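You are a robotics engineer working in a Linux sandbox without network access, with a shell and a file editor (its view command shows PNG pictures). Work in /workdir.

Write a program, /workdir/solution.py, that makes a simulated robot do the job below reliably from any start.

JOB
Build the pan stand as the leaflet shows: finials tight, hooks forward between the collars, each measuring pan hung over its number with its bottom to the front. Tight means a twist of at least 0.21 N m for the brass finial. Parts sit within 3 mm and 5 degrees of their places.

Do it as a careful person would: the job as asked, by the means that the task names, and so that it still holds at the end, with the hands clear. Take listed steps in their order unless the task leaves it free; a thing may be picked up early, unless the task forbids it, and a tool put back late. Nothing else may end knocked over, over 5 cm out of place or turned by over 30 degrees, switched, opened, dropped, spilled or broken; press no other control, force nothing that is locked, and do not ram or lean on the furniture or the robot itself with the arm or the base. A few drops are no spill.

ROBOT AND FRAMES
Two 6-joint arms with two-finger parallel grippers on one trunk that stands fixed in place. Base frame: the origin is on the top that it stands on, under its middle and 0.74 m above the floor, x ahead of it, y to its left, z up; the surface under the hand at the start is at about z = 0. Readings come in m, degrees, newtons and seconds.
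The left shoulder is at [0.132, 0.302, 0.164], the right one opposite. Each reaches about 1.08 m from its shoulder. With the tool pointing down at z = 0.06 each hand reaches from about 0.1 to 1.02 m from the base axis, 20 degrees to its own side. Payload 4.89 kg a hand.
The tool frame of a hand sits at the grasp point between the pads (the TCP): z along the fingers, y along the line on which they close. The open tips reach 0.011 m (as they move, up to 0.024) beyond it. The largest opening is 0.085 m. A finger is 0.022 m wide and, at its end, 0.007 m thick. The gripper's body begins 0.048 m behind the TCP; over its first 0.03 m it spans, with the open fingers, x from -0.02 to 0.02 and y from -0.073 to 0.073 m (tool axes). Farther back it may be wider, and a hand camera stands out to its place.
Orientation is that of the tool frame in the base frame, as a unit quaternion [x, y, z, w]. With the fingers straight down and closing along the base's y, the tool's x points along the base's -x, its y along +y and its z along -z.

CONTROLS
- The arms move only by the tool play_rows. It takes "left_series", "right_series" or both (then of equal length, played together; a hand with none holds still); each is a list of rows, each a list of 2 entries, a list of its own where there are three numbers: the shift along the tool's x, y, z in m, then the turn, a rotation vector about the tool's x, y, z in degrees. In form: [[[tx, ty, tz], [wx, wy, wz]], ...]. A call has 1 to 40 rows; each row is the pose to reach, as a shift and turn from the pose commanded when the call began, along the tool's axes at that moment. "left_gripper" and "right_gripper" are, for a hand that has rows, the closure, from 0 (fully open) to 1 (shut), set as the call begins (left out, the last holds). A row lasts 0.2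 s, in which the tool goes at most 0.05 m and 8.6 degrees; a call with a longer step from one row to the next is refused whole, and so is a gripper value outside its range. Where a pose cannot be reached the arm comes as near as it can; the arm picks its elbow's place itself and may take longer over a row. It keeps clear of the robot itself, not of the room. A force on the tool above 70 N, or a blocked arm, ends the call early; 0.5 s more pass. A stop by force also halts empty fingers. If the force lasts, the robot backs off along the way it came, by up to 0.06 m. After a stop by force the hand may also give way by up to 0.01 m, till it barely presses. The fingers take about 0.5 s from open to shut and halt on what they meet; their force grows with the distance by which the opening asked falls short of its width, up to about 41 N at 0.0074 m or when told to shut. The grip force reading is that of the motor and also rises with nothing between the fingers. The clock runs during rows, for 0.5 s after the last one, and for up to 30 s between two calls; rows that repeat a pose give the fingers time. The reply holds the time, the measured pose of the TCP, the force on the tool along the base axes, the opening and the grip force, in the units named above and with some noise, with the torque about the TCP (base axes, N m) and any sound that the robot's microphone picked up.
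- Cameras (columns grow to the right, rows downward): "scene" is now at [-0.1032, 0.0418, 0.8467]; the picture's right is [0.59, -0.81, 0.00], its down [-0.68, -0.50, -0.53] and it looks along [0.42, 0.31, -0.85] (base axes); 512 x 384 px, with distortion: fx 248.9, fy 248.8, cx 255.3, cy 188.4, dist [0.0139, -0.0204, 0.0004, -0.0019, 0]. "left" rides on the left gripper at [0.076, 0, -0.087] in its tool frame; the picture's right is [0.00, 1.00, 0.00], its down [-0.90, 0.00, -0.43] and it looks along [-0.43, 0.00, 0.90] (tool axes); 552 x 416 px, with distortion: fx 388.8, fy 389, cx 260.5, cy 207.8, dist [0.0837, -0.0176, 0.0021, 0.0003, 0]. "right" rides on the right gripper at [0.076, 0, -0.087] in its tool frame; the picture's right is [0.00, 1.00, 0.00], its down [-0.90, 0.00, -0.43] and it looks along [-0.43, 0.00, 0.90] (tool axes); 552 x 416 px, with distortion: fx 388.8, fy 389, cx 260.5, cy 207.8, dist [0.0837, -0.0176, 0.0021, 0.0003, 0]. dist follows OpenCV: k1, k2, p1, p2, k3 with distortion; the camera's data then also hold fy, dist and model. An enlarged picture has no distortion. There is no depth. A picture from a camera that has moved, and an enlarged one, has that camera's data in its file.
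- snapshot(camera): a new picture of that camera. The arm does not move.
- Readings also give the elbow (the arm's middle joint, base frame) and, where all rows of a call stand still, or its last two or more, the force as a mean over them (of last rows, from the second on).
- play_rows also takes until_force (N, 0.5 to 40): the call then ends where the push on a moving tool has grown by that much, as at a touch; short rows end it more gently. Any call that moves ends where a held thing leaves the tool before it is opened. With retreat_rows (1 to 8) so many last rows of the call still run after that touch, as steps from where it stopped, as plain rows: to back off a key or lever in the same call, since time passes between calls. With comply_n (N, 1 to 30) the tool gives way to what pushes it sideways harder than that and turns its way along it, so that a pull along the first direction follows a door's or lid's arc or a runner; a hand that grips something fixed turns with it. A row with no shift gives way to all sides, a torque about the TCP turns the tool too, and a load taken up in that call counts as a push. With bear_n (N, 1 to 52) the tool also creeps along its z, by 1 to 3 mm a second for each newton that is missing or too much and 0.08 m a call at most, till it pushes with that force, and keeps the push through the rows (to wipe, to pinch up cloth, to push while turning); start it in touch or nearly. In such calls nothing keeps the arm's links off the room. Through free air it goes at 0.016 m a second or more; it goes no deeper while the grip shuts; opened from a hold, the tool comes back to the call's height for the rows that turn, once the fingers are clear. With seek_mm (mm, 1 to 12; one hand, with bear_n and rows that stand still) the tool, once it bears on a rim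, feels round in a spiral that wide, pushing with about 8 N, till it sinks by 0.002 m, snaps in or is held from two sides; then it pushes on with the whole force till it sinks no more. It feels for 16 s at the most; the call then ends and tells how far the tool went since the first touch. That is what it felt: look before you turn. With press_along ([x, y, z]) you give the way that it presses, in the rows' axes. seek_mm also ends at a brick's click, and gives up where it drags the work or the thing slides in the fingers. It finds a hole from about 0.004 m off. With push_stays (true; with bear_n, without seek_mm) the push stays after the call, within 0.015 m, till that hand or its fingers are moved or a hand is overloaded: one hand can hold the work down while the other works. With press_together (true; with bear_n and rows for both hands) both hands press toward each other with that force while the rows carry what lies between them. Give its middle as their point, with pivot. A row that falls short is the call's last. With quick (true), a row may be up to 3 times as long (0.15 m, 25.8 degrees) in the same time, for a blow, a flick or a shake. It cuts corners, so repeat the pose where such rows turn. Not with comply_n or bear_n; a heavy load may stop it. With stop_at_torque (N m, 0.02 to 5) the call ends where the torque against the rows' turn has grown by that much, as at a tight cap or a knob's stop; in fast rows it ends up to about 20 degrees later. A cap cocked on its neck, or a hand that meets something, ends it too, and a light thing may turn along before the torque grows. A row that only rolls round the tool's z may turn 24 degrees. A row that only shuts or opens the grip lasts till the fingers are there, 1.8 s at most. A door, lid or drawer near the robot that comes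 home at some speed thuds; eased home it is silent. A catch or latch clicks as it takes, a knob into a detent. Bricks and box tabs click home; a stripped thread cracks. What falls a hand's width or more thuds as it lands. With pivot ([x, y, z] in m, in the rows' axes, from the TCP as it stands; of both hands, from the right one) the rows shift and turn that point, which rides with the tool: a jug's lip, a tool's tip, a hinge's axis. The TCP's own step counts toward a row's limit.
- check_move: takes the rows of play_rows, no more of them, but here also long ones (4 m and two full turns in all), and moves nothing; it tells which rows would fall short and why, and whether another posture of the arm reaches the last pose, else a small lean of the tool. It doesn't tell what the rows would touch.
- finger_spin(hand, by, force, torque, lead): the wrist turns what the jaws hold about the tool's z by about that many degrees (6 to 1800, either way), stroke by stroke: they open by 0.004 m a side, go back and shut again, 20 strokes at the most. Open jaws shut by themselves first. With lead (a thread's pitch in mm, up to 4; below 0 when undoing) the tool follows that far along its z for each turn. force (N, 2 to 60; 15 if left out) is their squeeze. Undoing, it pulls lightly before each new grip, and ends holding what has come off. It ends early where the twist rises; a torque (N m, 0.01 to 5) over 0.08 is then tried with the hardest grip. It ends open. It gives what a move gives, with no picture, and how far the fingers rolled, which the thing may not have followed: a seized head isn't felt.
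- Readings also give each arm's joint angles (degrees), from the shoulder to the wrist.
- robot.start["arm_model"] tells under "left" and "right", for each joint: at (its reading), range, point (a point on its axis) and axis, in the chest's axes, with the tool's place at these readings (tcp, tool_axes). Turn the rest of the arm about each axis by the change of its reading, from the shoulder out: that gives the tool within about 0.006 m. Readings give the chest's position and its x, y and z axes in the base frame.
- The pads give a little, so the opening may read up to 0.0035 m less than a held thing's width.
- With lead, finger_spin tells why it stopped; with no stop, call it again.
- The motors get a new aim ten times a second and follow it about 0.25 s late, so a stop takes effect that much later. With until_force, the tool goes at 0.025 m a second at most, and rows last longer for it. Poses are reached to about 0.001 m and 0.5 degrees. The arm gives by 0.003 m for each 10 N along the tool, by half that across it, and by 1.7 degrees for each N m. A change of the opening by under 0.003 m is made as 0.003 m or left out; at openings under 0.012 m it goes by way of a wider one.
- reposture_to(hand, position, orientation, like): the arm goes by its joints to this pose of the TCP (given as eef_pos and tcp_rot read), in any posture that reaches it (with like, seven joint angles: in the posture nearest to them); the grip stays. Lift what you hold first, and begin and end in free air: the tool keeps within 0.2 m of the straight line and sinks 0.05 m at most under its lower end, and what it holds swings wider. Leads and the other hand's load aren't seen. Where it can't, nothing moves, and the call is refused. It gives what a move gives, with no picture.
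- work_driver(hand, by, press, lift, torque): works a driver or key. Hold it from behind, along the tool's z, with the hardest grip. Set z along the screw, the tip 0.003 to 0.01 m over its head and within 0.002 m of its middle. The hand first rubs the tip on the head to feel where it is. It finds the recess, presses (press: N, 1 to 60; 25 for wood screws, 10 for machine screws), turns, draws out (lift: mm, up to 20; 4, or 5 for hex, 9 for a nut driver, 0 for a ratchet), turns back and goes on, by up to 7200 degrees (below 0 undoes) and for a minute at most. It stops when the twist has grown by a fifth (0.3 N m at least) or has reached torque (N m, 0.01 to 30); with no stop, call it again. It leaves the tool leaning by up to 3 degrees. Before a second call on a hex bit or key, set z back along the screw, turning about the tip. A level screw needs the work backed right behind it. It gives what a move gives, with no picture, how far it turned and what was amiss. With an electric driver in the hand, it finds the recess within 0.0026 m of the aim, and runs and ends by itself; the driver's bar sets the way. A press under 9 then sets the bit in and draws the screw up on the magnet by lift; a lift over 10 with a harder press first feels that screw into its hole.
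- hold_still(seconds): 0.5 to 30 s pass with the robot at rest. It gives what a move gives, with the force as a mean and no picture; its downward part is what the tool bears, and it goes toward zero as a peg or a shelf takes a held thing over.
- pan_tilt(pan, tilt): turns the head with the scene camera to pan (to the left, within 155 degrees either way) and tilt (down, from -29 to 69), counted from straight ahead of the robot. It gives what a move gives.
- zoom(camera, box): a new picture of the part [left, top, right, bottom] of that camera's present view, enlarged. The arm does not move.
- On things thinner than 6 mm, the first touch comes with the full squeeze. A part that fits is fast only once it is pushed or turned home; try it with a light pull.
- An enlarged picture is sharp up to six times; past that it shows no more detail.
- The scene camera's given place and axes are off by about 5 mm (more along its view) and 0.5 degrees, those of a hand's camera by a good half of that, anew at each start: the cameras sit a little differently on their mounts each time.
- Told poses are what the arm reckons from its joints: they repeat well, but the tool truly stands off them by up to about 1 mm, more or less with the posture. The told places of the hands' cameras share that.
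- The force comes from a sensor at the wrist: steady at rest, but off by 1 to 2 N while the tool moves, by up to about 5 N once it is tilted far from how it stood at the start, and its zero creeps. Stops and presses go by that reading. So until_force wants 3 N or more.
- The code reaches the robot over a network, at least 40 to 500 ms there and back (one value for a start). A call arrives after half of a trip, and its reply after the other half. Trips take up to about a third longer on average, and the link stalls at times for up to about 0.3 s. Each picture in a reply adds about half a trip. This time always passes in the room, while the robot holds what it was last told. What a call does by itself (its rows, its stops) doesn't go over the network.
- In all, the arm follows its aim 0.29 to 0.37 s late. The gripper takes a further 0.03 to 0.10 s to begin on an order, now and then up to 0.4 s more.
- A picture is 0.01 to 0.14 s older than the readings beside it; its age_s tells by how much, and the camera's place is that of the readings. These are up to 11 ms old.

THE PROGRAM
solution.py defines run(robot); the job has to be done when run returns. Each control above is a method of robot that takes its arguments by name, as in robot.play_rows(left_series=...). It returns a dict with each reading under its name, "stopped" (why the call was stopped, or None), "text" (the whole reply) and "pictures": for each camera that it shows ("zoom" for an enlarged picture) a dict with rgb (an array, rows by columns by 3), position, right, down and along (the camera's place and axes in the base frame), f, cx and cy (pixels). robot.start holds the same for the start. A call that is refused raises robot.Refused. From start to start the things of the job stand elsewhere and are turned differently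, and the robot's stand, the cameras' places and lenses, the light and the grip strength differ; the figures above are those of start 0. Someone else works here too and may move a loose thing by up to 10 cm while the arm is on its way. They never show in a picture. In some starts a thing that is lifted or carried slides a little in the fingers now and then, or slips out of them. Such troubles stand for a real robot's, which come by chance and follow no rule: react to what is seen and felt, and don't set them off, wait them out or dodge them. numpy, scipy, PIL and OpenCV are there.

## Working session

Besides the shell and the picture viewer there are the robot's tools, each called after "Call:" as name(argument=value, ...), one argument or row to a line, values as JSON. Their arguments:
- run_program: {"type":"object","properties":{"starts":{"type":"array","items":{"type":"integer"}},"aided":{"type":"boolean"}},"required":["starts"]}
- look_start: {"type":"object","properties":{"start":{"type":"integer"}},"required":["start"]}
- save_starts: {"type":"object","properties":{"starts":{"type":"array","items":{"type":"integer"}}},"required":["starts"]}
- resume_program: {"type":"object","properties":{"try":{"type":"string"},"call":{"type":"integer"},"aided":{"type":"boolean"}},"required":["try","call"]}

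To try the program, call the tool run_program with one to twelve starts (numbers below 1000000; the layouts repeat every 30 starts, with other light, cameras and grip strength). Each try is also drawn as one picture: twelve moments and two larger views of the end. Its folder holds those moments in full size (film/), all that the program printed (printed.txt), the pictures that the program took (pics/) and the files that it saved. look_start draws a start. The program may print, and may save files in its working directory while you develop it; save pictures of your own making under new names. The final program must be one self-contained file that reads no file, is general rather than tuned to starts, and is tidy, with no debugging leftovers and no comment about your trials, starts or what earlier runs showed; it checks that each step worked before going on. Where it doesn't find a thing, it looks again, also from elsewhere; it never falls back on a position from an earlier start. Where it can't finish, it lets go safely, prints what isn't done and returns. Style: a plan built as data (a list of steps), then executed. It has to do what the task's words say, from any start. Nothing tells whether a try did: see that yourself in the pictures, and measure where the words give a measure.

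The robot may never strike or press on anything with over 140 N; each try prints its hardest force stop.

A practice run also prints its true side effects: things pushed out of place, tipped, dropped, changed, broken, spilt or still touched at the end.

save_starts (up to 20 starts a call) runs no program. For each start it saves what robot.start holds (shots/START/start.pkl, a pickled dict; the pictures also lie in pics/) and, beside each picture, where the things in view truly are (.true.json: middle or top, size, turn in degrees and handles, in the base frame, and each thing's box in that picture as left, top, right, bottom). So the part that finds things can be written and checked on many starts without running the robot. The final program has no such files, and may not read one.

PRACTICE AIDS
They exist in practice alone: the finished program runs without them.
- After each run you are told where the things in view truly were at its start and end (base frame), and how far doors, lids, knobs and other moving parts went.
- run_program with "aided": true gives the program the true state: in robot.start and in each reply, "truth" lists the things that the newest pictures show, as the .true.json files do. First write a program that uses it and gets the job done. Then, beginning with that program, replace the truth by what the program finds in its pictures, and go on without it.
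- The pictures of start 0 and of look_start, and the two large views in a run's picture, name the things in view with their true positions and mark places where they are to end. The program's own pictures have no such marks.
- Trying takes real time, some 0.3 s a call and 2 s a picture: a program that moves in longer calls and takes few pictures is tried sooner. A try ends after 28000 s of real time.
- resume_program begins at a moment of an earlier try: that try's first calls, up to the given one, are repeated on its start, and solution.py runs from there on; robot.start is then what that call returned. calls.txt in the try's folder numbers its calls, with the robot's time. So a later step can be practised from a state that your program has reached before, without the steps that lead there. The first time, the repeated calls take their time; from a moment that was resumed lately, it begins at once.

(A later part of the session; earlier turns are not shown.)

```bash
cd /workdir; wc -l src/*.py; cat src/80_job.py
```

```text
  105 src/10_geometry.py
  117 src/15_shapes.py
   99 src/20_kinematics.py
  146 src/30_motion.py
  223 src/40_vision.py
  130 src/50_parts.py
  194 src/60_bench.py
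  118 src/65_finding.py
  299 src/70_handling.py
  383 src/80_job.py
 1814 total


# ---------------------------------------------------------------- the steps

SWAY = (4, 3, 0, 0, 0, 0.7)
TIGHT = 0.3
PITCH = 1.25
PECKS = sorted((0.0012 * np.array([i + j / 2, 0.866 * j, 0]) for i in range(-3, 4) for j in range(-3, 4) if abs(i + j) < 4),
               key=lambda offset: round(np.hypot(offset[0], 1.05 * offset[1]), 5))


def grips_from(points, yaws, tilts, openings):
    return [(Pose(point, down(yaw, tilt)), opening)
            for tilt in tilts for yaw in yaws for point in points for opening in openings]


def apart(first, here, second, there):
    """The gap, seen from above, between the main bodies of two parts at two poses; below 0 they overlap."""
    bodies = [(part.solids()[0].half[:2], pose.levelled()) for part, pose in ((first, here), (second, there))]
    gaps = []
    for (size, pose), (other_size, other) in (bodies, bodies[::-1]):
        seen = pose.inv() @ other
        gaps += list(np.abs(seen.p[:2]) - np.abs(seen.R[:2, :2]) @ other_size - size)
    return max(gaps)


class Builder(Handler):

    def stand(self, foot):
        """The finished stand's posts and rail, on a foot."""
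        solids = [block([-10, y - 10, 0], [10, y + 10, 245]) for y in SOCKETS] + [block([-10, -172, 222], [12, 172, 238])]
        return [solid.placed(foot) for solid in solids]

    def choose_site(self):
        """Where the foot has to stand for the arm to get at all of the stand. If need be, the rail's board gives way."""
        kin, here = self.hand.kin, self.foot.pose
        boards = [self.parts[name] for name in ('rail board', 'hook board', 'pan board')]
        tools = [Pose([0, y, z], down(0)) for y in (-0.16, -0.1, 0, 0.1, 0.16) for z in (0.26, 0.3)]
        sweep = [kin.solve(Pose(kin.points[0] + turn(Z, a) @ [0.45, 0, 0.13], down(a))) for a in range(-40, 70, 6)]

        def arm_room(foot):
            q = [kin.solve(foot @ tool) for tool in tools]
            if any(angles is None for angles in q):
                return -1
            return min(kin.clearance(q, self.fixtures).min(), kin.clearance(sweep, self.stand(foot)).min(), 0.025)

        def merit(foot):
            shift = max(np.linalg.norm((foot @ [0, y, 0] - here @ [0, y, 0]) * [1, 5, 0]) for y in (-0.16, 0.16))
            gaps = np.minimum([apart(self.foot, foot, board, board.pose) for board in boards], 0.008)
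            return arm_room(foot) + gaps @ [regard, 2, 2] - 0.03 * shift

        self.site = here
        for regard in (2, 0.15):
            for scale in (2, 2, 1, 1, 0.5, 0.5):
                steps = itertools.product((0, 0.015, -0.015), (0, 0.006, -0.006), (0, 2, -2))
                self.site = max((flat(self.site.p + scale * np.array([x, y, 0]), self.site.yaw + scale * yaw)
                                 for x, y, yaw in steps), key=merit)
            if arm_room(self.site) > 0.016:
                break

    def clear_site(self):
        """Moves the rail's board a little and lays the rail on it, if they are where the foot has to go."""
        board, rail = self.parts['rail board'], self.rail
        if rail.pose is None:
            self.lay_rail()
        if apart(self.foot, self.site, board, board.pose) < 0.004:
            steps = sorted(itertools.product(np.arange(0, 0.036, 0.005), range(-21, 22, 3)), key=lambda s: np.hypot(s[0] / 0.05, s[1] / 30))
            goal = max((flat(board.pose.p + x * X, board.pose.yaw + yaw) for x, yaw in steps),
                       key=lambda goal: min(apart(self.foot, self.site, board, goal), 0.01))
            if np.abs((board.pose.inv() @ rail.pose @ [[0, -0.07, 0], [0, 0.07, 0]])[:, 0]).max() > 0.02:
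                self.study_rail()
                self.lay_rail()
            rail.rest(board, board.pose.inv() @ rail.pose)
            grips = grips_from([[0, y, 0.0205] for y in (0, -0.03, 0.03)], (90, -90), [0], [FULL_OPENING])
            self.drag(board, grips, 0.066, lambda: goal)
            rail.rest(None, rail.pose)
            self.search(rail)
        if apart(self.foot, self.site, rail, rail.pose) < 0.012:
            self.study_rail()
            self.lay_rail()

    def lay_rail(self):
        """Lays the rail on its board."""
        rail, board = self.rail, self.parts['rail board']
        self.look_round()
        for _ in range(4):
            if rail.pose is None:
                self.locate(rail)
            if np.abs((board.pose.inv() @ rail.pose @ [[0, -0.07, 0], [0, 0.07, 0]])[:, 0]).max() < 0.004:
                return
            self.rearrange(rail, lambda pose: True)
        raise Trouble('the rail is not on its board')

    def slide_foot(self, free):
        """Draws the foot to its site by those of its sockets that are empty."""
        foot = self.foot

        def goal():
            socket, other, there = foot.pose @ [0, y, 0], foot.pose @ [0, -y, 0], self.site @ [0, y, 0]
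            swing = np.degrees(np.arctan2(np.cross(socket - other, there - other)[2], (socket - other) @ (there - other)))
            return foot.pose.turned(Z, swing, socket).shifted((there - socket) * [1, 1, 0])

        for _ in range(5):
            off = {y: np.linalg.norm((self.site @ [0, y, 0] - foot.pose @ [0, y, 0]) * [1, 0.5, 0]) for y in free}
            for y in sorted(free, key=lambda y: -off[y]):
                grips = grips_from([[0.002, y, 0.054]], [0], (30, 36, 24, 42), [0.05])
                if off[y] > 0.006 and self.choose(foot, grips):
                    break
            else:
                return
            self.drag(foot, grips, 0.028, goal)

    def insert(self, seat, rim, force):
        """Lowers the held part into a seat. Where it stands on the rim, it is lifted and tried a little aside."""
        for offset in PECKS[:7]:
            self.put(seat.shifted(offset + (rim + 0.004) * Z), until_force=force)
            if self.lower(seat.shifted(offset), force) < 0.004:
                return
            self.put(seat.shifted(offset + (rim + 0.004) * Z))
        self.put(seat.shifted((rim + 0.03) * Z))
        raise Trouble('the %s does not go into its place' % self.held.name)

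    def set_post(self, name, y):
        """Stands a post in the socket at y along the foot."""
        post, foot = self.parts[name], self.foot
        seat = Pose([0, y, FLOOR])
        grips = grips_from([[0, 0, 0.187]], [0], (25, 31, 19, 37), [0.04])
        grips += [(Pose([0, 0, 0.135], down(180, tilt)) @ Pose([0, 0, depth - 0.023]), 0.034) for depth in (-0.001, -0.003) for tilt in (-50, -42, -58)]
        self.take(post, lambda: grips, 0.016, [foot.pose @ seat, foot.pose @ seat.shifted(0.075 * Z)], lift=0.075)
        over = foot.pose @ seat.shifted(0.07 * Z)
        views = self.inspect([over @ Pose([0.012, -0.2 * y, 0.004]), over], (3, 3, 0.3, 3),
                             [[-0.045, -0.045, -0.03], [0.045, 0.045, 0]], (0.008, 0.016, 0.024, 0.032, 0.04))
        foot.pose = fit(views, FOOT_MARKS, foot.pose, [2, 2, 0, 0, 0, 0.5])
        self.insert(foot.pose @ seat, 0.026, 15)
        self.let_go(0.04)
        self.confirm(post, foot, seat)

    def confirm(self, part, base, seat, slack=None, point=(0, 0, 0)):
        """Makes sure that a part, or a point of it, has stayed where it was let go."""
        for lean in (None, 30, 50):
            part.rest(base, seat)
            view = self.look() if lean is None else self.look_from(
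                camera_over(part.pose.p + part.top * Z, 0.2, lean, side) for side in (0, -45, 45))
            if view and self.refit(part, [view], slack, point) and np.linalg.norm(part.local @ point - seat @ point) < 0.006:
                return
        part.lose()
        raise Trouble('the %s has not stayed in its place' % part.name)

    def study_rail(self):
        """Finds out how the rail is rolled; afterwards its z runs along the holes."""
        rail = self.rail
        yaw = wrap(rail.pose.yaw, 180)
        views = []
        for leans in ((0, 8, 16), (32, 40, -30)):
            view = self.look_from(camera_over(rail.pose.p, 0.33, lean, yaw, yaw) for lean in leans)
            if view:
                ends = [rail.pose @ [[-0.04, y - 0.05, 0], [0.04, y + 0.05, 0]] for y in (-0.14, 0.14)]
                views += [view] + [self.look(end) for end in ends]
        pose = fit(views, BAR, flat(rail.pose.p, yaw), (6, 6, 6, 2, 18, 2), spreads=(1, 0.5, 0.2, 0, 0))
        rolls = [pose, pose.nudged([0, 0, 0, 0, -90, 0])]
        holes = [support(views, HOLES, pose) for pose in rolls]
        print('   rail', round(support(views, BAR, pose), 2), pose, holes)
        if support(views, BAR, pose) < rail.enough or max(holes) < 1.5 * min(holes):
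            rail.origin = rail.pose
            rail.lose()
            raise Trouble('the holes of the rail are not to be made out')
        rail.pose = rolls[int(np.argmax(holes))]

    def rail_grips(self):
        side = Pose(R=turn(Y, 90 * (self.rail.pose.R[2, 0] > 0.7)))
        grips = grips_from([[0, 0, 0.0178], [0, 0, 0.02]], (90, -90), (15, 25, 0, -15, 35), (0.032, 0.025))
        return [(side @ grip, opening) for grip, opening in grips]

    def find_stud(self, post):
        """Measures how a post leans and returns the tip of its stud."""
        top = post.pose @ [0, 0, 0.21]
        view = self.look_from(Pose(top + [x, 0, 0.06], down(0, tilt)) for x, tilt in ((0.025, 25), (0.04, 30), (0.06, 35)))
        post.rest(self.foot, Pose([0, np.copysign(0.16, post.local.p[1]), FLOOR]))
        if view:
            views = [view, self.look(top + [[-0.02, -0.02, 0], [0.02, 0.02, 0]])]
            view.screens = views[1].screens = view.screens + (self.rail.solids() if self.rail.base else [])
            if self.refit(post, views, (0.2, 0.2, 0, 1, 1, 1)):
                return post.pose @ [0, 0, 0.222]
        raise Trouble('the %s is not in its socket' % post.name)

    def set_rail(self):
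        """Lowers the rail onto the studs. If an end comes down on a tip, the rail tips over to the other end, whose
        post has play enough to follow while the first end is tried a little aside."""
        hand, rail, foot = self.hand, self.rail, self.foot
        posts = [self.parts['post 1'], self.parts['post 2']]
        seat = foot.pose @ Pose([0, 0, FLOOR + 0.207])
        over = seat.shifted(0.045 * Z)
        if self.held is not rail:
            for post in posts:
                self.find_stud(post)
            if rail.pose is None:
                self.lay_rail()
            self.study_rail()
        self.take(rail, self.rail_grips, 0.014, [seat, over], slack=(8, 8, 1, 0.15, 0.15, 0.4))
        self.inspect([over @ Pose([0.015, 0.01, 0.005]), over], (3, 1.5, 0.3, 1.5))
        a, b = (post.pose @ [0, 0, 0.222] for post in posts)
        level = flat([*(a + b)[:2] / 2, seat.p[2]], np.degrees(np.arctan2(a[0] - b[0], b[1] - a[1])))
        pose, axis, height = level, level.R[:, 0], 0.026
        for offset in PECKS:
            self.put(pose.shifted(offset + height * Z))
            idle = hand.torque
            stopped = pose is level and self.put(pose.shifted(offset + 0.014 * Z), 0.015, until_force=7)
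            tipping = (hand.torque - idle) @ axis
            short = 0.022 if stopped else self.lower(pose.shifted(offset), 8)
            print('   peck', offset * 1000, round(tipping, 2), round(short * 1000, 1), hand.force)
            if short < 0.005:
                break
            if short < 0.016 and pose is level:
                pose = level.turned(axis, 3.5 * np.sign(tipping))
                self.put(pose.shifted(offset + (short + 0.001) * Z))
            height = short + 0.005
            self.put(pose.shifted(offset + height * Z))
        else:
            self.put(pose.shifted(0.045 * Z))
            raise Trouble('the rail does not go onto the studs')
        if offset.any():
            self.put(level.shifted(0.003 * Z), 0.01)
            self.lower(level, 8)
        self.let_go(0.03)
        self.confirm(rail, foot, foot.pose.inv() @ seat, SWAY)

    def start_finial(self, finial, post, grips):
        """Sets a finial on the tip of a stud."""
        if self.held is not finial:
            self.find_stud(post)
        tip = flat(post.pose @ [0, 0, 0.222])
        over = tip.shifted(0.014 * Z)
        self.take(finial, lambda: grips, 0.028, [tip.shifted(-0.008 * Z), tip.shifted(0.03 * Z)])
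        self.inspect([over @ Pose([0.025, 0.012, 0.005]), over], (3, 1.5, 0.3, 0.5), [[-0.025, -0.025, 0], [0.025, 0.025, 0.02]])
        self.put(tip.shifted(0.004 * Z), until_force=5)
        short = self.lower(tip.shifted(-0.002 * Z), 5)
        print('   short', short, self.hand.force)
        if abs(short) > 0.004:
            self.put(over)
            raise Trouble('the %s does not meet its stud' % finial.name)

    def spin(self, by):
        """Turns what is between the fingers along the thread and tells whether it has become tight."""
        hand = self.hand
        reply = hand.read(self.robot.finger_spin(hand='left', by=by, force=15, torque=TIGHT, lead=float(np.copysign(PITCH, by))))
        hand.aim = hand.pose
        return 'twist' in (reply['stopped'] or '')

    def set_finial(self, name, post):
        """Screws a finial down on a stud."""
        hand, finial, post = self.hand, self.parts[name], self.parts[post]
        grips = grips_from([[0, 0, 0.0262]], (0, 45, -45, 90, -90), [0], [0.05])
        seat = Pose([0, 0, 0.214])
        if finial.base is post:
            self.reach(finial, lambda: grips, slack=(2, 2, 1, 0, 0, 0))
        else:
            self.start_finial(finial, post, grips)
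        home = self.foot.pose @ (post.local.p + seat.p + grips[0][0].p)
        for _ in range(6):
            tight = self.spin(1200)
            print('   spun', hand.pose.p - home, hand.force)
            if tight or hand.pose.p[2] < home[2] - 0.005:
                break
            hand.line(Pose([*home[:2], hand.aim.p[2]], hand.aim.R), 0.02)
        if tight and hand.pose.p[2] > home[2] + 0.003:
            self.spin(-1800)
            tight = False
        self.let_go(0.045, 0.04)
        self.confirm(finial, post, seat, (2, 2, 3, 0, 0, 0))
        if not tight:
            raise Trouble('the %s is not tight' % name)

    def set_hook(self, y):
        """Lowers a hook between two collars. It is held by the fingers' corners, which fit between them too."""
        rail, seat = self.rail, Pose([0, y, 0.0092])
        grips = [(Pose(R=down(yaw, tilt)) @ Pose([0.0022, 0, -0.0165]), 0.032) for tilt in (35, 28) for yaw in (90, -90)]
        goals = [rail.pose @ seat, rail.pose @ seat.shifted(0.04 * Z)]
        spare = sorted((hook for hook in self.hooks[::-1] if hook.base is not rail), key=lambda hook: hook.pose is not None)
        hook = self.held or next((hook for hook in spare if hook.pose is None or self.choose(hook, grips, goals, [rail])), spare[0])
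        self.take(hook, lambda: grips, 0.019, goals, [rail], lift=0.04)
        over = rail.pose @ seat.shifted([0.002, 0, 0.034])
        views = self.inspect([over @ Pose([0.018, 0.01, 0.004]), over], None, [[-0.025, -0.02, 0], [0.04, 0.02, -0.05]])
        if not self.refit(rail, views, SWAY):
            raise Trouble('the rail is not to be seen under the hook')
        self.set_down(rail.pose @ seat)
        self.let_go(0.032)
        self.refit(rail, [self.look()], SWAY)
        self.confirm(hook, rail, seat, (1, 3, 2, 1, 2, 2))

    def find_pans(self):
        for name in PANS:
            if self.parts[name].pose is None:
                self.search(self.parts[name], self.parts['pan board'].pose.p, (0.26, 0.22))

    def hang_pan(self, name, y):
        hand, pan, rail = self.hand, self.parts[name], self.rail
        hook = next((hook for hook in self.hooks if hook.base is rail and abs(hook.local.p[1] - y) < 0.01), None)
        if hook is None:
            raise Trouble('there is no hook for it')
        radius, depth = np.array(PANS[name]) / 1000
        ring = np.array([radius + HANDLE / 1000, 0, 0.0015 - depth])
        low, tip = WIRE[2:] / 1000
        way = unit(tip - low)

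        def hung(point, lean):
            R = turn(Y, -lean) @ np.array([Z, -Y, X]).T
            return hook.pose @ Pose(point - R @ ring, R)

        if self.held is not pan:
            view = self.look_from(camera_over(hook.pose @ low, 0.17, lean, rail.pose.yaw, rail.pose.yaw) for lean in (45, 55, 35))
            views = view and [view, self.look(hook.pose @ [[0, -0.04, 0.01], [0.04, 0.04, -0.055]])]
            if not (view and self.refit(rail, views, SWAY) and self.refit(hook, views, (0.3, 2, 0.3, 1, 2, 2))):
                raise Trouble('the %s is not to be seen on the rail' % hook.name)
            print('   seen', hook.local)
        grips = [(Pose([0, 0, 0.015 - depth], down(yaw, tilt)) @ Pose((0.007 - finger_tip(2 * radius)) * Z), 2 * radius + 0.018)
                 for tilt in (12, 0, 24, -12) for yaw in (150, -150, 130, -130, 170, -170, 110, -110)]
        self.take(pan, lambda: grips, 2 * radius,
                  [hung(tip + 0.02 * way, 12), hung(low, -8)], [hook])
        print('   width', hand.opening)
        before = hung(tip + 0.015 * way, 12)
        self.inspect([before.shifted([0.025, 0.012, 0.012]), before], (3, 2, 1.5, 3),
                     ring + [[-0.03, -0.03, 0], [0.03, 0.03, 0]])
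        threading = [hung(tip + 0.005 * way, 12), hung(tip - 0.008 * way, 12), hung(low + 0.001 * way, 5), hung(low, -8)]
        seat = hung(low - 0.004 * Z, -8)
        passed = list(itertools.takewhile(lambda pose: not self.put(pose, 0.02, until_force=5), threading))
        short = self.lower(seat, 4) if len(passed) > 2 else 1
        print('   short', short, hand.force)
        if abs(short) > 0.0035:
            for pose in passed[::-1] + [before]:
                self.put(pose, 0.02)
            raise Trouble('the ring of the %s does not go over the wire' % name)
        self.let_go(2 * radius + 0.014)
        self.confirm(pan, hook, hook.pose.inv() @ hung(low - [0.0035, 0, 0.0035], -370 * depth), (2, 2, 2, 3, 4, 4), ring)


def attempt(builder, name, step, *arguments):
    try:
        step(*arguments)
        return True
    except (Trouble, builder.robot.Refused) as trouble:
        print('%s: %s' % (name, trouble))
        if isinstance(trouble, Slipped):
            builder.forget()
        return False


def execute(builder, plan):
    """Tries each step up to six times; after every second try, what is still held is put back."""
    undone = []
    for k, (name, needed, *action) in enumerate(plan):
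        for count in range(6):
            if attempt(builder, name, *action):
                break
            if builder.held and count % 2:
                attempt(builder, 'putting back', builder.put_back)
        else:
            undone += [name for name, *_ in plan[k:None if needed else k + 1]]
            if needed:
                break
    print('Not done: ' + ', '.join(undone) if undone else 'The pan stand is built.')


def run(robot):
    builder = Builder(robot)
    look = ('looking round', False, builder.look_round)
    # Each step: its name, whether all that follow depend on it, the action and its arguments.
    plan = [('clearing the way', True, builder.park_right_arm),
            ('finding the wall', True, builder.find_wall),
            ('finding the parts', True, builder.survey),
            ('calibrating the camera', True, builder.calibrate),
            ('choosing a site', True, builder.choose_site),
            ('clearing the site', True, builder.clear_site),
            ('foot', True, builder.slide_foot, (-0.16, 0.16)), look,
            ('post 1', True, builder.set_post, 'post 1', -0.16),
            ('foot', True, builder.slide_foot, (0.16,)), look,
            ('post 2', True, builder.set_post, 'post 2', 0.16), look,
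            ('rail', True, builder.set_rail), look,
            ('finial 1', False, builder.set_finial, 'finial 1', 'post 1'),
            ('finial 2', False, builder.set_finial, 'finial 2', 'post 2'), look]
    plan += [('hook %d' % k, False, builder.set_hook, y / 1000) for k, y in enumerate(SEATS, 1)]
    plan += [('finding the pans', False, builder.find_pans), look]
    plan += [(name, False, builder.hang_pan, name, y / 1000) for name, y in zip(PANS, SEATS)]
    execute(builder, plan)
```

```bash
cd /workdir; cat src/70_handling.py
```

```text
# ---------------------------------------------------------------- taking and carrying

HOVER = 0.06


def backed(tool, by):
    return tool @ Pose(-by * Z)


def leaning(part, place, grip, most):
    """A part's pose at a place, leant by up to some degrees so that the tool that holds it stands more upright."""
    z = (place @ grip.inv()).R[:, 2]
    pose = place.turned(unit(np.cross(z, -Z) + 1e-9), min(most, angle(z, -Z)), place @ part.middle)
    return pose.shifted(((place @ part.skin)[:, 2].min() - (pose @ part.skin)[:, 2].min()) * Z)


class Handler(Finder):
    """Takes parts up, carries them and lets them go."""

    def choose(self, part, grips, goals=(), but=(), pose=None):
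        """Of some grips (the tool's pose in a part's frame, the opening), the first with ample room
        to take the part where it is (or at a pose) and to bring it to its goals."""
        rooms, pose = [], pose or part.pose
        for grip, opening in grips:
            tool = pose @ grip
            room = min(self.room(tool, opening, [part]), self.room(backed(tool, HOVER), opening), 0.016)
            if room > 0:
                room = min([room] + [self.room(goal @ grip, opening, [part, *but]) for goal in goals])
            if room == 0.016 and self.hand.route(backed(tool, HOVER), opening):
                return grip, opening
            rooms.append(room * (room < 0.016))
        for k in np.argsort(-np.array(rooms), kind='stable')[:6]:
            grip, opening = grips[k]
            if rooms[k] > 0.008 and self.hand.route(backed(pose @ grip, HOVER), opening):
                return grip, opening
        return None

    def close_in(self, tool):
        """Moves the open fingers the last stretch to a pose. If they meet something, that pose is not tried again."""
        hand = self.hand
        hand.line(backed(tool, 0.025), 0.05, until_force=8)
        hand.line(tool, 0.03, until_force=6)
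        if hand.pose.gap(tool)[0] < 0.003:
            return True
        self.blocked.append(tool)
        hand.line(backed(tool, HOVER))
        return False

    def reach(self, part, grips, goals=(), but=(), slack=None):
        """Brings the open fingers round a part, looking on the way whether it is still there."""
        hand = self.hand
        for _ in range(7):
            if part.pose is None:
                self.locate(part)
            choice = self.choose(part, grips(), goals, but)
            if choice is None:
                self.rearrange(part, lambda pose: self.choose(part, grips(), goals, but, pose))
                continue
            grip, opening = choice
            hand.go(backed(part.pose @ grip, HOVER), opening=opening)
            part.origin, views = part.pose, [self.look()]
            if not self.refit(part, views, slack):
                if part.lies:
                    part.lose()
                    raise Trouble('the %s is not where it was' % part.name)
                self.search(part)
            elif part.pose.gap(part.origin)[0] < 0.008:
                hand.line(backed(part.pose @ grip, 0.03))
                views.append(self.look())
                if not (self.refit(part, views[1:], slack) and self.refit(part, views, slack)):
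                    hand.line(backed(hand.aim, HOVER))
                elif self.close_in(part.pose @ grip):
                    return choice
        raise Trouble('the fingers did not get round the %s' % part.name)

    def take(self, part, grips, width, goals=(), but=(), lift=0.05, slack=None):
        """Takes a part and lifts it; afterwards self.grip is its pose in the hand."""
        hand = self.hand
        if self.held is part:
            return
        for _ in range(3):
            grip, opening = self.reach(part, grips, goals, but, slack)
            if -0.0035 < hand.grip(0) - width < 0.002:
                self.hold(part, grip.inv())
                part.origin = part.pose
                hand.line(hand.aim.shifted(lift * Z), 0.04)
                return
            hand.grip(opening)
            hand.line(backed(hand.aim, HOVER))
        raise Trouble('the %s would not be gripped' % part.name)

    def pinches(self, part):
        """Ways to pinch a part as it lies, the surest first: the tool's pose, the part's pose in the hand once
        the pads have turned it square to them, and the width."""
        skews = [turn(axis, degrees) for axis, degrees in ((X, 0), (Z, 24), (Z, -24), (X, 22), (X, -22))]
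        found = []
        for skew, ends, side, tilt in itertools.product(skews, part.pinches, (1, -1), range(-44, 67, 11)):
            a, b = part.pose @ ends
            y, width = side * unit(b - a), np.linalg.norm(b - a)
            z = unit(y * y[2] - Z + 1e-9)
            square = Pose((a + b) / 2, np.array([np.cross(y, z), y, z]).T @ turn(Y, tilt))
            approach = square @ Pose(R=skew)
            if abs(approach.R[2, 1]) < 0.62 and self.room(backed(approach, 0.045), width + 0.012, [part]) > 0.008:
                for depth, aside in itertools.product((0.008, 0.005, 0.0025, 0), (0, 0.003, -0.003)):
                    tip = Pose([aside, 0, depth - finger_tip(width)])
                    cost = 25 * (skew is not skews[0]) + 0.3 * abs(tilt) + 30 * abs(y[2]) + 1500 * (abs(aside) - 2 * depth) + 20 * (depth == 0)
                    found.append((cost, approach @ tip, (square @ tip).inv() @ part.pose, width))
        return [pinch[1:] for pinch in sorted(found, key=lambda pinch: pinch[0])]

    def clear_opening(self, part, tool, width):
        """An opening with which the fingers get round a part at a tool pose, or None."""
        for opening in (min(width + more, FULL_OPENING) for more in (0.016, 0.009)):
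            bulk = np.vstack([finger_balls(opening), self.hand.kin.palm])
            own = min((solid.distance(tool @ bulk[:, :3]) - bulk[:, 3]).min() for solid in part.solids())
            if own > 0.001 and min(self.room(backed(tool, by), opening, [part]) for by in (0, 0.015, HOVER)) > 0.009:
                return opening
        return None

    def places(self, part):
        """Where a part may be set down: for each way to lie, the most useful first, some poses and the lean it allows."""
        board, obstacles = self.parts['hook board'].pose, self.obstacles([part])
        points = [board @ [0.09, y, 0] for y in (-0.04, 0.03)]
        points += [[self.wall + x, board.p[1] - y, 0] for y in (0.19, 0.24) for x in (0.69, 0.62)]
        if part.rivals:
            points = [self.parts['pan board'].pose @ [x, y, 0] for x in (0.06, 0) for y in (0, -0.05, 0.05)] + points

        def spread(R):
            for yaw, point in itertools.product((0, -30, 30, -60, 60, -90, 90, 180), points):
                pose = flat(point, yaw) @ Pose(R=R) @ Pose(-part.middle)
                skin = pose @ part.skin
                floor = self.floor(np.vstack([skin + 0.012 * way for way in (X, -X, Y, -Y)]))
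                pose = pose.shifted((floor.max() - skin[:, 2].min()) * Z)
                gap = min(solid.distance(skin * [1, 1, 0] + 0.03 * Z).min() for solid in obstacles)
                far, degrees = pose.gap(part.pose)
                if np.ptp(floor) == 0 and skin[:, 0].max() < self.wall + 0.79 and gap > 0.015 and (far > 0.02 or degrees > 40):
                    yield pose

        if part is self.rail:
            roll = Pose(R=turn(Y, -90 * (part.pose.R[2, 0] > 0.7)))
            yield [self.parts['rail board'].pose @ flat([0, 0, 0.025], yaw) @ roll for yaw in (0, 180)], 0
            return
        if part.shape is HOOK:
            bar = [board @ flat([0, y, 0.075], yaw) for yaw in (0, 180) for y in (-0.024, -0.072, 0.024, 0.072)]
            yield [pose for pose in bar if all(other.pose.gap(pose)[0] > 0.022 for other in self.loose(part))], 0
        for R, lean in part.lies + [(part.pose.R, 25)]:
            yield list(spread(R)), lean

    def plan_move(self, part, ready):
        """A pinch, its opening, the pose to let go at and, if that leaves the part ready to be used, its pose then."""
        pinches = self.pinches(part)
        opening = functools.lru_cache(None)(lambda tool, width: self.clear_opening(part, tool, width))
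        ready = functools.lru_cache(None)(ready)

        def clears_floor(tool, width):
            bulk = np.vstack([finger_balls(width), self.hand.kin.palm + [0, 0, 0, 0.01]])
            return ((tool @ bulk[:, :3])[:, 2] - bulk[:, 3]).min() > self.floor(tool.p) - 0.002

        for rank, (places, most) in enumerate(self.places(part)):
            for lean in sorted({0, most / 2, most}) if places else ():
                usable = ((tool, grip, width) for tool, grip, width in pinches
                          if clears_floor(leaning(part, places[0], grip, lean) @ grip.inv(), width) and opening(tool, width))
                for tool, grip, width in itertools.islice(usable, 14):
                    for place in places:
                        pose, wide = leaning(part, place, grip, lean), opening(tool, width)
                        goal = pose.shifted(0.003 * Z) @ grip.inv()
                        if all(self.room(over, wide, [part]) > 0.01 for over in (goal, goal.shifted(0.035 * Z), backed(goal, 0.04))) \
                                and (rank or ready(place)):
                            if self.hand.route(backed(tool, HOVER), wide):
                                return tool, grip, width, wide, pose, None if rank else place
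                            break
        raise Trouble('there is no room to take the %s' % part.name)

    def rearrange(self, part, ready):
        """Picks a part up any way and sets it down in the open, turned as far as one move can toward how it is needed."""
        hand = self.hand
        tool, grip, width, opening, pose, place = self.plan_move(part, ready)
        print('   move', part.name, part.pose, 'tool', tool, 'to', pose, 'tool', pose @ grip.inv(), width, place)
        hand.go(backed(tool, HOVER), opening=opening)
        if not self.close_in(tool):
            return
        part.origin = part.pose
        if hand.grip(0) < 0.5 * width:
            self.blocked.append(tool)
            self.let_go(opening)
            return self.locate(part, part.pose @ part.middle)
        self.hold(part, grip)
        hand.line(hand.aim.shifted(0.035 * Z), 0.04)
        hand.go(pose.shifted(0.035 * Z) @ grip.inv(), 0.12)
        self.set_down(pose)
        self.let_go(opening)
        if place:
            part.pose = place
        else:
            self.locate(part, pose @ part.middle)

    def drag(self, part, grips, width, goal):
        """Slides a part over the table toward a pose and looks where it has got to."""
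        hand = self.hand
        _, opening = self.reach(part, lambda: grips)
        if abs(hand.grip(0) - width) < 0.004:
            self.held, self.grip = part, hand.aim.inv() @ part.pose
            self.put(goal(), 0.04)
        self.let_go(opening)
        part.pose = part.pose.levelled()
        view = self.look_at(part.pose.p, 0.38)
        if not (view and self.refit(part, [view])):
            self.search(part)

    def hold(self, part, grip):
        self.held, self.grip = part, grip
        part.rest(None, part.pose)
        self.hand.load = np.vstack([solid.bulk() for solid in part.solids(grip)])

    def forget(self):
        """Notes that the held part has fallen."""
        self.held.lose()
        self.held = self.grip = self.hand.load = None
        self.hand.grip(FULL_OPENING)

    def bring(self, pose):
        """Carries the held part to a pose over the stand, staying low over the table for as long as it can."""
        hand, tool = self.hand, pose @ self.grip.inv()
        for x in (0.11, 0.13, 0.15) if tool.p[2] > hand.aim.p[2] + 0.08 else ():
            low = Pose([self.foot.pose.p[0] + x, tool.p[1], hand.aim.p[2]], tool.R)
            way = self.room(low, hand.opening) > ROOM and hand.route(low)
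            if way and max(stop.p[2] for stop in hand.kin.poses(way)) < low.p[2] + 0.07:
                hand.go(low, 0.12)
                break
        hand.go(tool, 0.12)

    def put(self, pose, speed=0.03, **options):
        """Moves the held part straight to a pose."""
        return self.hand.line(pose @ self.grip.inv(), speed, **options)

    def lower(self, pose, force=8):
        """Lowers the held part till it bears on something, and returns how far above a pose that is."""
        self.put(pose.shifted(-(0.003 + 0.0003 * force) * Z), 0.02, until_force=force)
        return (self.hand.pose @ self.grip).p[2] - pose.p[2]

    def set_down(self, pose):
        """Lowers the held part to a pose, by a way on which the long leg of a hook finds the front of a bar."""
        forward = turn(Z, pose.yaw) @ X
        for aside in (0, 0.0015, -0.0015, 0.003, -0.003):
            for x, z in ((0.0015, 0.03), (0.0015, 0.0185), (0, 0.0175)):
                self.put(pose.shifted((aside + x) * forward + z * Z), 0.02, until_force=6)
            short = self.lower(pose.shifted(aside * forward), 8)
            print('   short', short, self.hand.force)
            if short < 0.008 or self.held.shape is not HOOK or pose.p[2] < 0.07:
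                return
            self.hand.line(self.hand.aim.shifted((0.03 - short) * Z), 0.03)
        raise Trouble('the %s does not go over the bar' % self.held.name)

    def put_back(self):
        """Sets the held part down where it was taken from or, with no way there, right under the hand."""
        hand, part = self.hand, self.held
        over = part.origin.shifted(0.04 * Z) @ self.grip.inv()
        if hand.route(over):
            hand.go(over, 0.12)
        here = hand.pose @ self.grip
        self.lower(here.shifted((part.origin.p[2] - here.p[2]) * Z), 5)
        self.let_go(min(hand.opening + 0.014, FULL_OPENING))
        if part.pose.gap(part.origin)[0] > 0.005:
            part.lose()

    def let_go(self, opening, back=HOVER):
        hand = self.hand
        if self.held:
            self.held.pose = hand.pose @ self.grip
        self.held = self.grip = hand.load = None
        hand.grip(opening)
        ways = [backed(hand.aim, share * back) for share in (1, 0.85, 0.7, 0.55)]
        hand.line(next((way for way in ways if self.room(way, opening) > ROOM), ways[-1]), 0.06)

    def inspect(self, stops, slack=None, detail=None, sags=(0.004, 0.009)):
        """Carries the held part to two poses and returns pictures of what lies beyond it.

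        With slack (mm across and along the line of sight, degrees of spin and of swing) it also measures how the
        part sits between the pads; its edges are those that stay put from one pose to the other."""
        hand, part, seen = self.hand, self.held, []
        for move, stop in zip((self.bring, self.put), stops):
            move(stop)
            seen.append([self.look()] + ([] if detail is None else [self.look(hand.pose @ self.grip @ detail)]))
        if slack:
            views, (across, depth, spin, swing) = seen[1], slack
            for view, twin in zip(views, seen[0]):
                view.twin = twin
            sight = hand.pose @ Pose(0.018 * Z, turn(Y, -36))
            poses = [fit(views, part.shape, (hand.pose @ self.grip).shifted(-sag * Z), (across, 0.4, depth, spin, swing, spin),
                         frame=sight) for sag in (0, *sags)]
            pose = max(poses, key=lambda pose: part.score(views, pose) + 0.1 * (pose is poses[0]))
            if part.score(views, pose) < 0.36:
                raise Trouble('the %s is not in the fingers as it should be' % part.name)
            self.hold(part, hand.pose.inv() @ pose)
        views = seen[0] + seen[1]
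        for view in views:
            view.twin, view.screens = None, view.screens + part.solids(view.tool @ self.grip)
        return views
```

```bash
cd /workdir; cat src/60_bench.py src/65_finding.py
```

```text
# ---------------------------------------------------------------- knowing where things are

def camera_over(point, distance, lean=0.0, side=0.0, roll=0.0):
    """The tool pose whose camera looks at a point from above, leaning toward a side (degrees from +x)."""
    camera = Pose(point + distance * Z, turn(Z, roll) @ np.array([Y, X, -Z]).T)
    return camera.turned(turn(Z, side) @ Y, lean, point) @ CAMERA.inv()


class Bench:
    """The hand, its camera, and all that is known about the things on the table."""

    def __init__(self, robot):
        self.robot, self.parts = robot, kit()
        self.foot, self.rail = self.parts['foot'], self.parts['rail']
        self.hooks = [part for part in self.parts.values() if part.shape is HOOK]
        self.fixtures = [block([-900, -2000, -900], [900, 2000, 0]), block([-160, -40, 0], [0, 40, 900]),
                         block([-900, 0, 720], [100, 2000, 800]), block([200, -900, 0], [900, -315, 900])]
        self.wall = self.held = self.grip = None
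        self.overviews, self.before, self.blocked = [], [], []
        self.hand = Hand(robot, self.obstacles)
        self.lens = View(robot.start['pictures']['left'])
        self.mount = self.hand.pose.inv() @ self.lens.pose

    def obstacles(self, but=()):
        placed = [part for part in self.parts.values() if part.pose is not None and part not in (self.held, *but)]
        return self.fixtures + [solid for part in placed for solid in part.solids()]

    def room(self, tool, opening, but=()):
        """The room round the arm at a pose. The fingers may come closer than the rest."""
        q = self.hand.kin.solve(tool)
        if q is None or any(np.dot(tool.gap(other), [1, 0.0003]) < 0.0012 for other in self.blocked):
            return -1.0
        obstacles, fingers = self.obstacles(but), finger_balls(opening)
        centres = tool @ fingers[:, :3]
        gap = min((solid.distance(centres) - fingers[:, 3]).min() for solid in obstacles)
        return float(min(self.hand.kin.clearance(q, obstacles)[0], 0.008 + 2.5 * gap))

    def look(self, at=None):
        """A picture from the hand's camera, enlarged round some points if they are given."""
        tool = self.hand.pose
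        if at is None:
            picture = self.robot.snapshot(camera='left')['pictures']['left']
        else:
            pixels = self.lens.project(at, tool @ self.mount)
            low, high = pixels.min(0), pixels.max(0)
            half = self.lens.size / 2 * np.clip(((high - low + 24) / self.lens.size).max(), 0.25, 0.98)
            middle = np.clip((low + high) / 2, half, self.lens.size - half)
            picture = self.robot.zoom(camera='left', box=np.r_[middle - half, middle + half].round().tolist())['pictures']['zoom']
        view = View(picture, tool @ self.mount, finger_screens(tool, self.hand.opening))
        view.tool = tool
        return view

    def look_from(self, tools, at=None):
        """A picture from the first of some tool poses that the arm can get to, or None."""
        for tool in tools:
            if self.room(tool, self.hand.opening) > ROOM and self.hand.route(tool):
                self.hand.go(tool)
                return self.look(at)
        return None

    def look_at(self, point, distance, roll=0.0):
        """A picture of a place, from as nearly above as the arm can get, or None."""
        leans = [(0, 0)] + list(itertools.product((15, 28, 42), (0, -45, -90, 45, 90, 180)))
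        return self.look_from(camera_over(np.array(point, float), share * distance, *lean, roll + more)
                              for more in (0, 60, -60) for lean in leans for share in (1, 0.82))

    def refit(self, part, views, slack=None, pivot=(0, 0, 0)):
        """Brings a part's pose up to date if the pictures show it about there."""
        pose = fit(views, part.shape, part.pose, slack or part.slack, frame=Pose(part.pose @ pivot))
        if part.score(views, pose) < part.enough or self.outdone(part, views, pose):
            return False
        part.pose = pose
        return True

    def floor(self, points):
        """The height of the board or the table under points."""
        boards = [part.solids()[0] for name, part in self.parts.items() if 'board' in name and part.pose is not None]
        return 0.012 * np.any([board.distance(points * [1, 1, 0] + 0.006 * Z) < 0 for board in boards], axis=0)

    def outdone(self, part, views, pose):
        """Whether the same kind of part in another size fits a place better."""
        for other in part.rivals:
            guess = pose.shifted((other.levels[0] - part.levels[0]) * max(pose.R[2, 2], 0) * Z)
            if other.score(views, fit(views, other.shape, guess, part.slack, spreads=(0.4, 0, 0))) > part.score(views, pose):
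                return True
        return False

    def spot(self, part, views, centre, reach):
        """Searches pictures for a part within reach of a place."""
        twins = [other.pose.p for other in self.parts.values()
                 if other.shape is part.shape and other is not part and other.pose is not None]
        size = part.size + np.hypot(*part.middle[:2])
        scanners = [Scanner(views, Pose([*centre[:2], z]), reach, size, part.cell) for z in part.levels]
        guesses = [guess for scanner in scanners for _, guess in scanner.scan(part.shape, part.yaws, 4)]
        poses = [fit(views, part.shape, guess, part.slack, spreads=(0.4, 0, 0)) for guess in guesses]
        poses = [pose for pose in poses if all(np.linalg.norm(pose.p - twin) > 0.012 for twin in twins)
                 and (len(part.levels) == 1 or abs(pose.p[2] - min(part.levels) - self.floor(pose.p)) < 0.008)]
        scores = np.array([part.score(views, pose) for pose in poses])
        for k in np.argsort(-scores):
            if scores[k] >= part.enough and not self.outdone(part, views, poses[k]):
                part.pose = poses[k]
                return True
        return False

    def search(self, part, centre=None, reach=0.15):
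        """Looks for a part round a place (its last one if none is given), from one side after another."""
        centre = np.array([*(part.pose.p if centre is None else centre)[:2], part.levels[0] + part.top])
        distance = 0.42 - centre[2] if part.cell > 0.001 else 0.2
        for offset in ((0.04, 0, 0), (0.12, 0, 0), (0.02, 0.11, 0), (0.02, -0.11, 0), (-0.06, 0, 0)):
            view = self.look_at(centre + np.array(offset) * distance / 0.4, distance)
            if view and self.spot(part, [view], centre, reach):
                return view
        raise Trouble('the %s is not to be seen' % part.name)

    def park_right_arm(self):
        start = self.robot.start
        here = Pose(start['right_eef_pos'], Rotation.from_quat(start['right_tcp_rot']).as_matrix())
        way = ([0.48, -0.45, 0.33] - here.p) @ here.R
        reply = self.robot.play_rows(right_series=[[(way * s).tolist(), [0, 0, 0]] for s in eased(28)])
        if reply['right_eef_pos'][1] > -0.43:
            raise Trouble('the right arm is still in the way')

    def find_wall(self):
        """The wall behind the robot meets the table in a dark line."""
        xs, ys = np.arange(-0.42, -0.16, 0.002), np.arange(-0.55, -0.1, 0.005)
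        grid = np.stack([*np.meshgrid(xs, ys, indexing='ij'), np.zeros((len(xs), len(ys)))], -1)
        for pan in (-110, -125, -95):
            self.robot.pan_tilt(pan=pan, tilt=69)
            view = View(self.robot.snapshot(camera='scene')['pictures']['scene'])
            shade = np.median(view.sample(view.rgb, view.project(grid)).mean(2), axis=1)
            dip = 1 - shade[7:-7] / np.minimum(shade[:-14], shade[14:])
            if dip.max() > 0.1:
                self.wall = xs[7 + dip.argmax()] + 0.004
                self.fixtures.append(block([-900, -2000, 0], [self.wall * 1000, 2000, 2000]))
                self.robot.pan_tilt(pan=32, tilt=52)
                return
        raise Trouble('the wall behind the arm is not to be seen')

    def survey(self):
        """Finds the boards and the foot, and on the boards the parts."""
        parts, x = self.parts, self.wall + 0.63
        views = [view for view in (self.look_at([x, y, 0], 0.42) for y in (0.4, 0.14)) if view]
        self.find(parts['hook board'], views, [x, 0.12], 0.2)
        board = parts['hook board']
        for k, y in enumerate((0.05, -0.05), 1):
            parts['post %d' % k].rest(board, Pose([-0.1, y, 0.012]))
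        for k, y in enumerate((-0.072, -0.024, 0.024, 0.072), 1):
            parts['hook %d' % k].rest(board, Pose([0, y, 0.075]))
        for k, y in enumerate((-0.05, 0.05), 1):
            self.find(parts['finial %d' % k], views, board.pose @ [0.095, y, 0], 0.05)
        views += [view for view in (self.look_at(p, 0.42) for p in ([x + 0.1, 0.5, 0], [x, 0.8, 0])) if view]
        self.find(self.foot, views, [x - 0.08, 0.47], (0.16, 0.22))
        self.find(self.rail, views, [x + 0.08, 0.5], (0.15, 0.22))
        self.find(parts['rail board'], views, [x + 0.08, self.foot.pose.p[1]], (0.1, 0.12))
        self.find(parts['pan board'], views, [x, 0.82], 0.2)
        board = parts['pan board'].pose
        edge = [board.p[0] - 0.205, 0.54, 0]
        self.fixtures += [block([-120, 0, 0], [0, 1000, 300]).placed(Pose(edge, turn(Y, -25))),
                          block([-600, 0, 0], [-125, 1000, 272]).placed(Pose(edge))]
        for name in PANS:
            self.spot(parts[name], views, board.p, (0.22, 0.18))
        self.overviews = views

    def find(self, part, views, centre, reach):
        if not self.spot(part, views, centre, reach):
            self.search(part, centre, np.add(reach, 0.08))

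    def calibrate(self):
        """Learns how the camera really sits on the hand, from pictures of a socket with the hand rolled."""
        for y in (-0.16, 0.16, -0.16):
            place = self.foot.pose @ [0.05, 0.62 * y, 0]
            place[0] = max(place[0], self.wall + 0.6)
            stances = [(0.25, -10), (0.25, 110), (0.15, 140), (0.15, 30), (0.15, -80), (0.25, -130)]
            views = [self.look_from(Pose(place + (z + up) * Z + out * X, down(yaw)) for up in (0, 0.05) for out in (0, 0.05))
                     for z, yaw in stances]
            views = [view for view in views if view]
            if len(views) < 4:
                continue
            every, pose = views + self.overviews, self.foot.pose
            pose = fit(every, FOOT, pose.levelled(), [5, 5, 0, 0, 0, 1], [3, 3, 6, 0.4, 0.4, 0.4], (1, 0.5, 0.2))
            pose = fit(every, FOOT_MARKS, pose, [3, 3, 0, 0, 0, 1], [3, 3, 3, 0.4, 0.4, 0.4], (0.1, 0, 0))
            if min(support([view], FOOT_MARKS, pose) for view in views) > 0.4:
                self.mount, self.foot.pose = views[0].tool.inv() @ views[0].pose, pose
                for name, part in self.parts.items():
                    if 'board' in name:
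                        part.pose = part.pose.levelled()
                        self.refit(part, self.overviews, self.foot.slack)
                    elif part.base is None and part.pose is not None and part is not self.foot:
                        self.refit(part, self.overviews)
                return
            self.overviews = [self.search(self.foot)]
        raise Trouble('the pictures of the foot do not agree')


# ---------------------------------------------------------------- finding what has fallen or been moved

def tumble(part, views, point):
    """Poses, any way up and near a point, at which a part's edges lie on those in some pictures."""
    cell, poses = 0.001 if part.size < 0.04 else 0.002, []
    yaws, sights = np.arange(0, 360, np.degrees(3.4 * cell / part.size)), part.sights()
    for view in views[:2]:
        frame = Pose(point, onto(Z, view.pose.p - point))
        scanner = Scanner([view], frame, 0.018 + 0.25 * part.size, part.size, cell)
        found = [scanner.scan(part.shape, yaws, 1, Pose(R=onto(way, Z)) @ Pose(-part.middle))[0] for way in sights]
        guesses = []
        for _, guess in sorted(found, key=lambda pair: -pair[0]):
            if len(guesses) < 14 and all(guess.gap(other)[1] > 20 for other in guesses):
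                guesses.append(guess)
        poses += [fit(views, part.shape, guess, (2, 2, 9, 7, 7, 0.12 / part.size), spreads=(1, 0.3, 0),
                      frame=Pose(guess @ part.middle, frame.R)) for guess in guesses]
    poses.sort(key=lambda pose: -part.score(views, pose))
    return [fit(views, part.shape, pose, (2, 2, 2, 4, 4, 4), spreads=(0.6, 0.3, 0, 0), frame=Pose(pose @ part.middle))
            for pose in poses[:7]]


class Finder(Bench):

    def loose(self, but=None):
        """The parts of the stand, bar the foot, whose places are known."""
        return [part for part in self.parts.values() if part.lies and part.pose is not None and part is not but]

    def look_round(self):
        """Takes pictures of the whole table, to tell later what has changed on it."""
        first, last = (self.parts[name].pose.p[1] for name in ('hook board', 'pan board'))
        points = np.linspace([self.wall + 0.63, last, 0], [self.wall + 0.63, first - 0.1, 0], 6)
        self.hand.grip(FULL_OPENING)
        views = [self.look_from(camera_over(point, distance, lean) for lean in (9 + 11 * (k % 2), 28, 0) for distance in (0.42, 0.37))
                 for k, point in enumerate(points)]
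        self.before = [view for view in views if view]

    def changes(self, part):
        """Takes those pictures anew; returns them and the places where something of a part's size has turned up."""
        xs, ys = np.arange(0.12, self.wall + 0.82, 0.003), np.arange(-0.3, 1.15, 0.003)
        grid = np.stack([*np.meshgrid(xs, ys, indexing='ij'), np.full((len(xs), len(ys)), 0.02)], -1)
        bodies = [other.pose @ other.skin for other in self.loose(part)]
        news, seen, views = np.zeros(grid.shape[:2]), np.zeros(grid.shape[:2]), []
        self.hand.grip(FULL_OPENING)
        for old in self.before:
            view = self.look_from([old.tool])
            if view:
                fingers = [screen.edges(view.pose.p, 0.02)[:, :3] for screen in view.screens]
                pixels, bare = view.project(grid), view.bare(bodies + fingers)
                news += view.inside(pixels) * view.sample(cv2.blur(view.news(old) * bare, (3, 3)), pixels)
                seen += view.inside(pixels) * view.sample(bare, pixels)
                views.append(view)
        news, places = news / (seen + 0.5), []
        for _ in range(4):
            place = grid[np.unravel_index(cv2.GaussianBlur(news, (0, 0), min(part.size, 0.06) / 0.006).argmax(), news.shape)]
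            for _ in range(6):
                near = np.linalg.norm(grid - place, axis=2) < 1.15 * part.size + 0.005
                place = np.average(grid[near], 0, news[near] + 1e-9)
            print('   change', place, round(news[near].sum(), 1))
            if news[near].sum() > 2:
                places.append(place)
            news[near] = 0
        return views, places

    def study(self, part, point):
        """The score and the pose of a part that lies any way up near a point, from pictures from three sides."""
        near, views = max(0.19, 2.3 * part.size), []
        screens = [solid for other in self.loose(part) for solid in other.solids()] + self.parts['hook board'].solids()[1:2]
        leans = [(0, 0)] + list(itertools.product((30, 15, 45), (-70, 70, 0, -35, 35, -120, 120)))
        tools = [camera_over(point, distance, *lean, roll) for distance in sorted({near, max(near, 0.3), 0.41})
                 for lean in leans for roll in (0, 60, -60)]
        tools.sort(key=lambda tool: any(screen.hides(point[None], tool @ CAMERA.p)[0] for screen in screens))
        self.hand.grip(FULL_OPENING)
        for _ in range(3):
            view = self.look_from((tool for tool in tools if all(angle(tool @ CAMERA.p - point, view.pose.p - point) > 24 for view in views)),
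                                  point + 0.4 * near * np.array([X, Y, -X, -Y]))
            if view:
                view.screens += screens
                views.append(view)

        def merit(pose):
            gap = min(solid.distance(pose @ part.skin).min() for solid in self.obstacles([part]))
            taken = any(np.linalg.norm(pose @ part.middle - other.pose @ other.middle) < 0.012 for other in self.loose(part))
            return part.score(views, pose) - 0.15 * (abs(gap) > 0.005) - taken

        pose = max(tumble(part, views, point), key=merit, default=Pose())
        return merit(pose) if len(views) > 1 else 0, pose

    def accept(self, part, pose):
        """Notes a pose, with the part's x upward or else forward if it is alike all round, and trued if it lies flat."""
        middle, R = pose @ part.middle, max(pose.R @ part.likes, key=lambda R: R[:, 0] @ [0.2, 0, 1])
        if part.size < 0.1 and angle(R[:, 2], Z) < 4:
            R = onto(R[:, 2], Z) @ R
        part.rest(None, Pose(middle - R @ part.middle, R))

    def locate(self, part, hint=None):
        """Finds a part again: near a hint, where the table has changed, where it was, or round about there."""
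        def places():
            if hint is not None:
                yield hint
            views, changed = self.changes(part)
            yield from changed
            if part.origin is not None:
                yield part.origin @ part.middle
                if part.cell > 0.001 and self.spot(part, views, part.origin.p, 0.16):
                    yield part.pose @ part.middle

        best = (0, None)
        part.lose()
        for place in places():
            part.lose()
            best = max(best, self.study(part, place), key=lambda pair: pair[0])
            if best[0] > 0.42:
                break
        if best[0] < 0.3:
            raise Trouble('the %s is not to be found' % part.name)
        self.accept(part, best[1])
```

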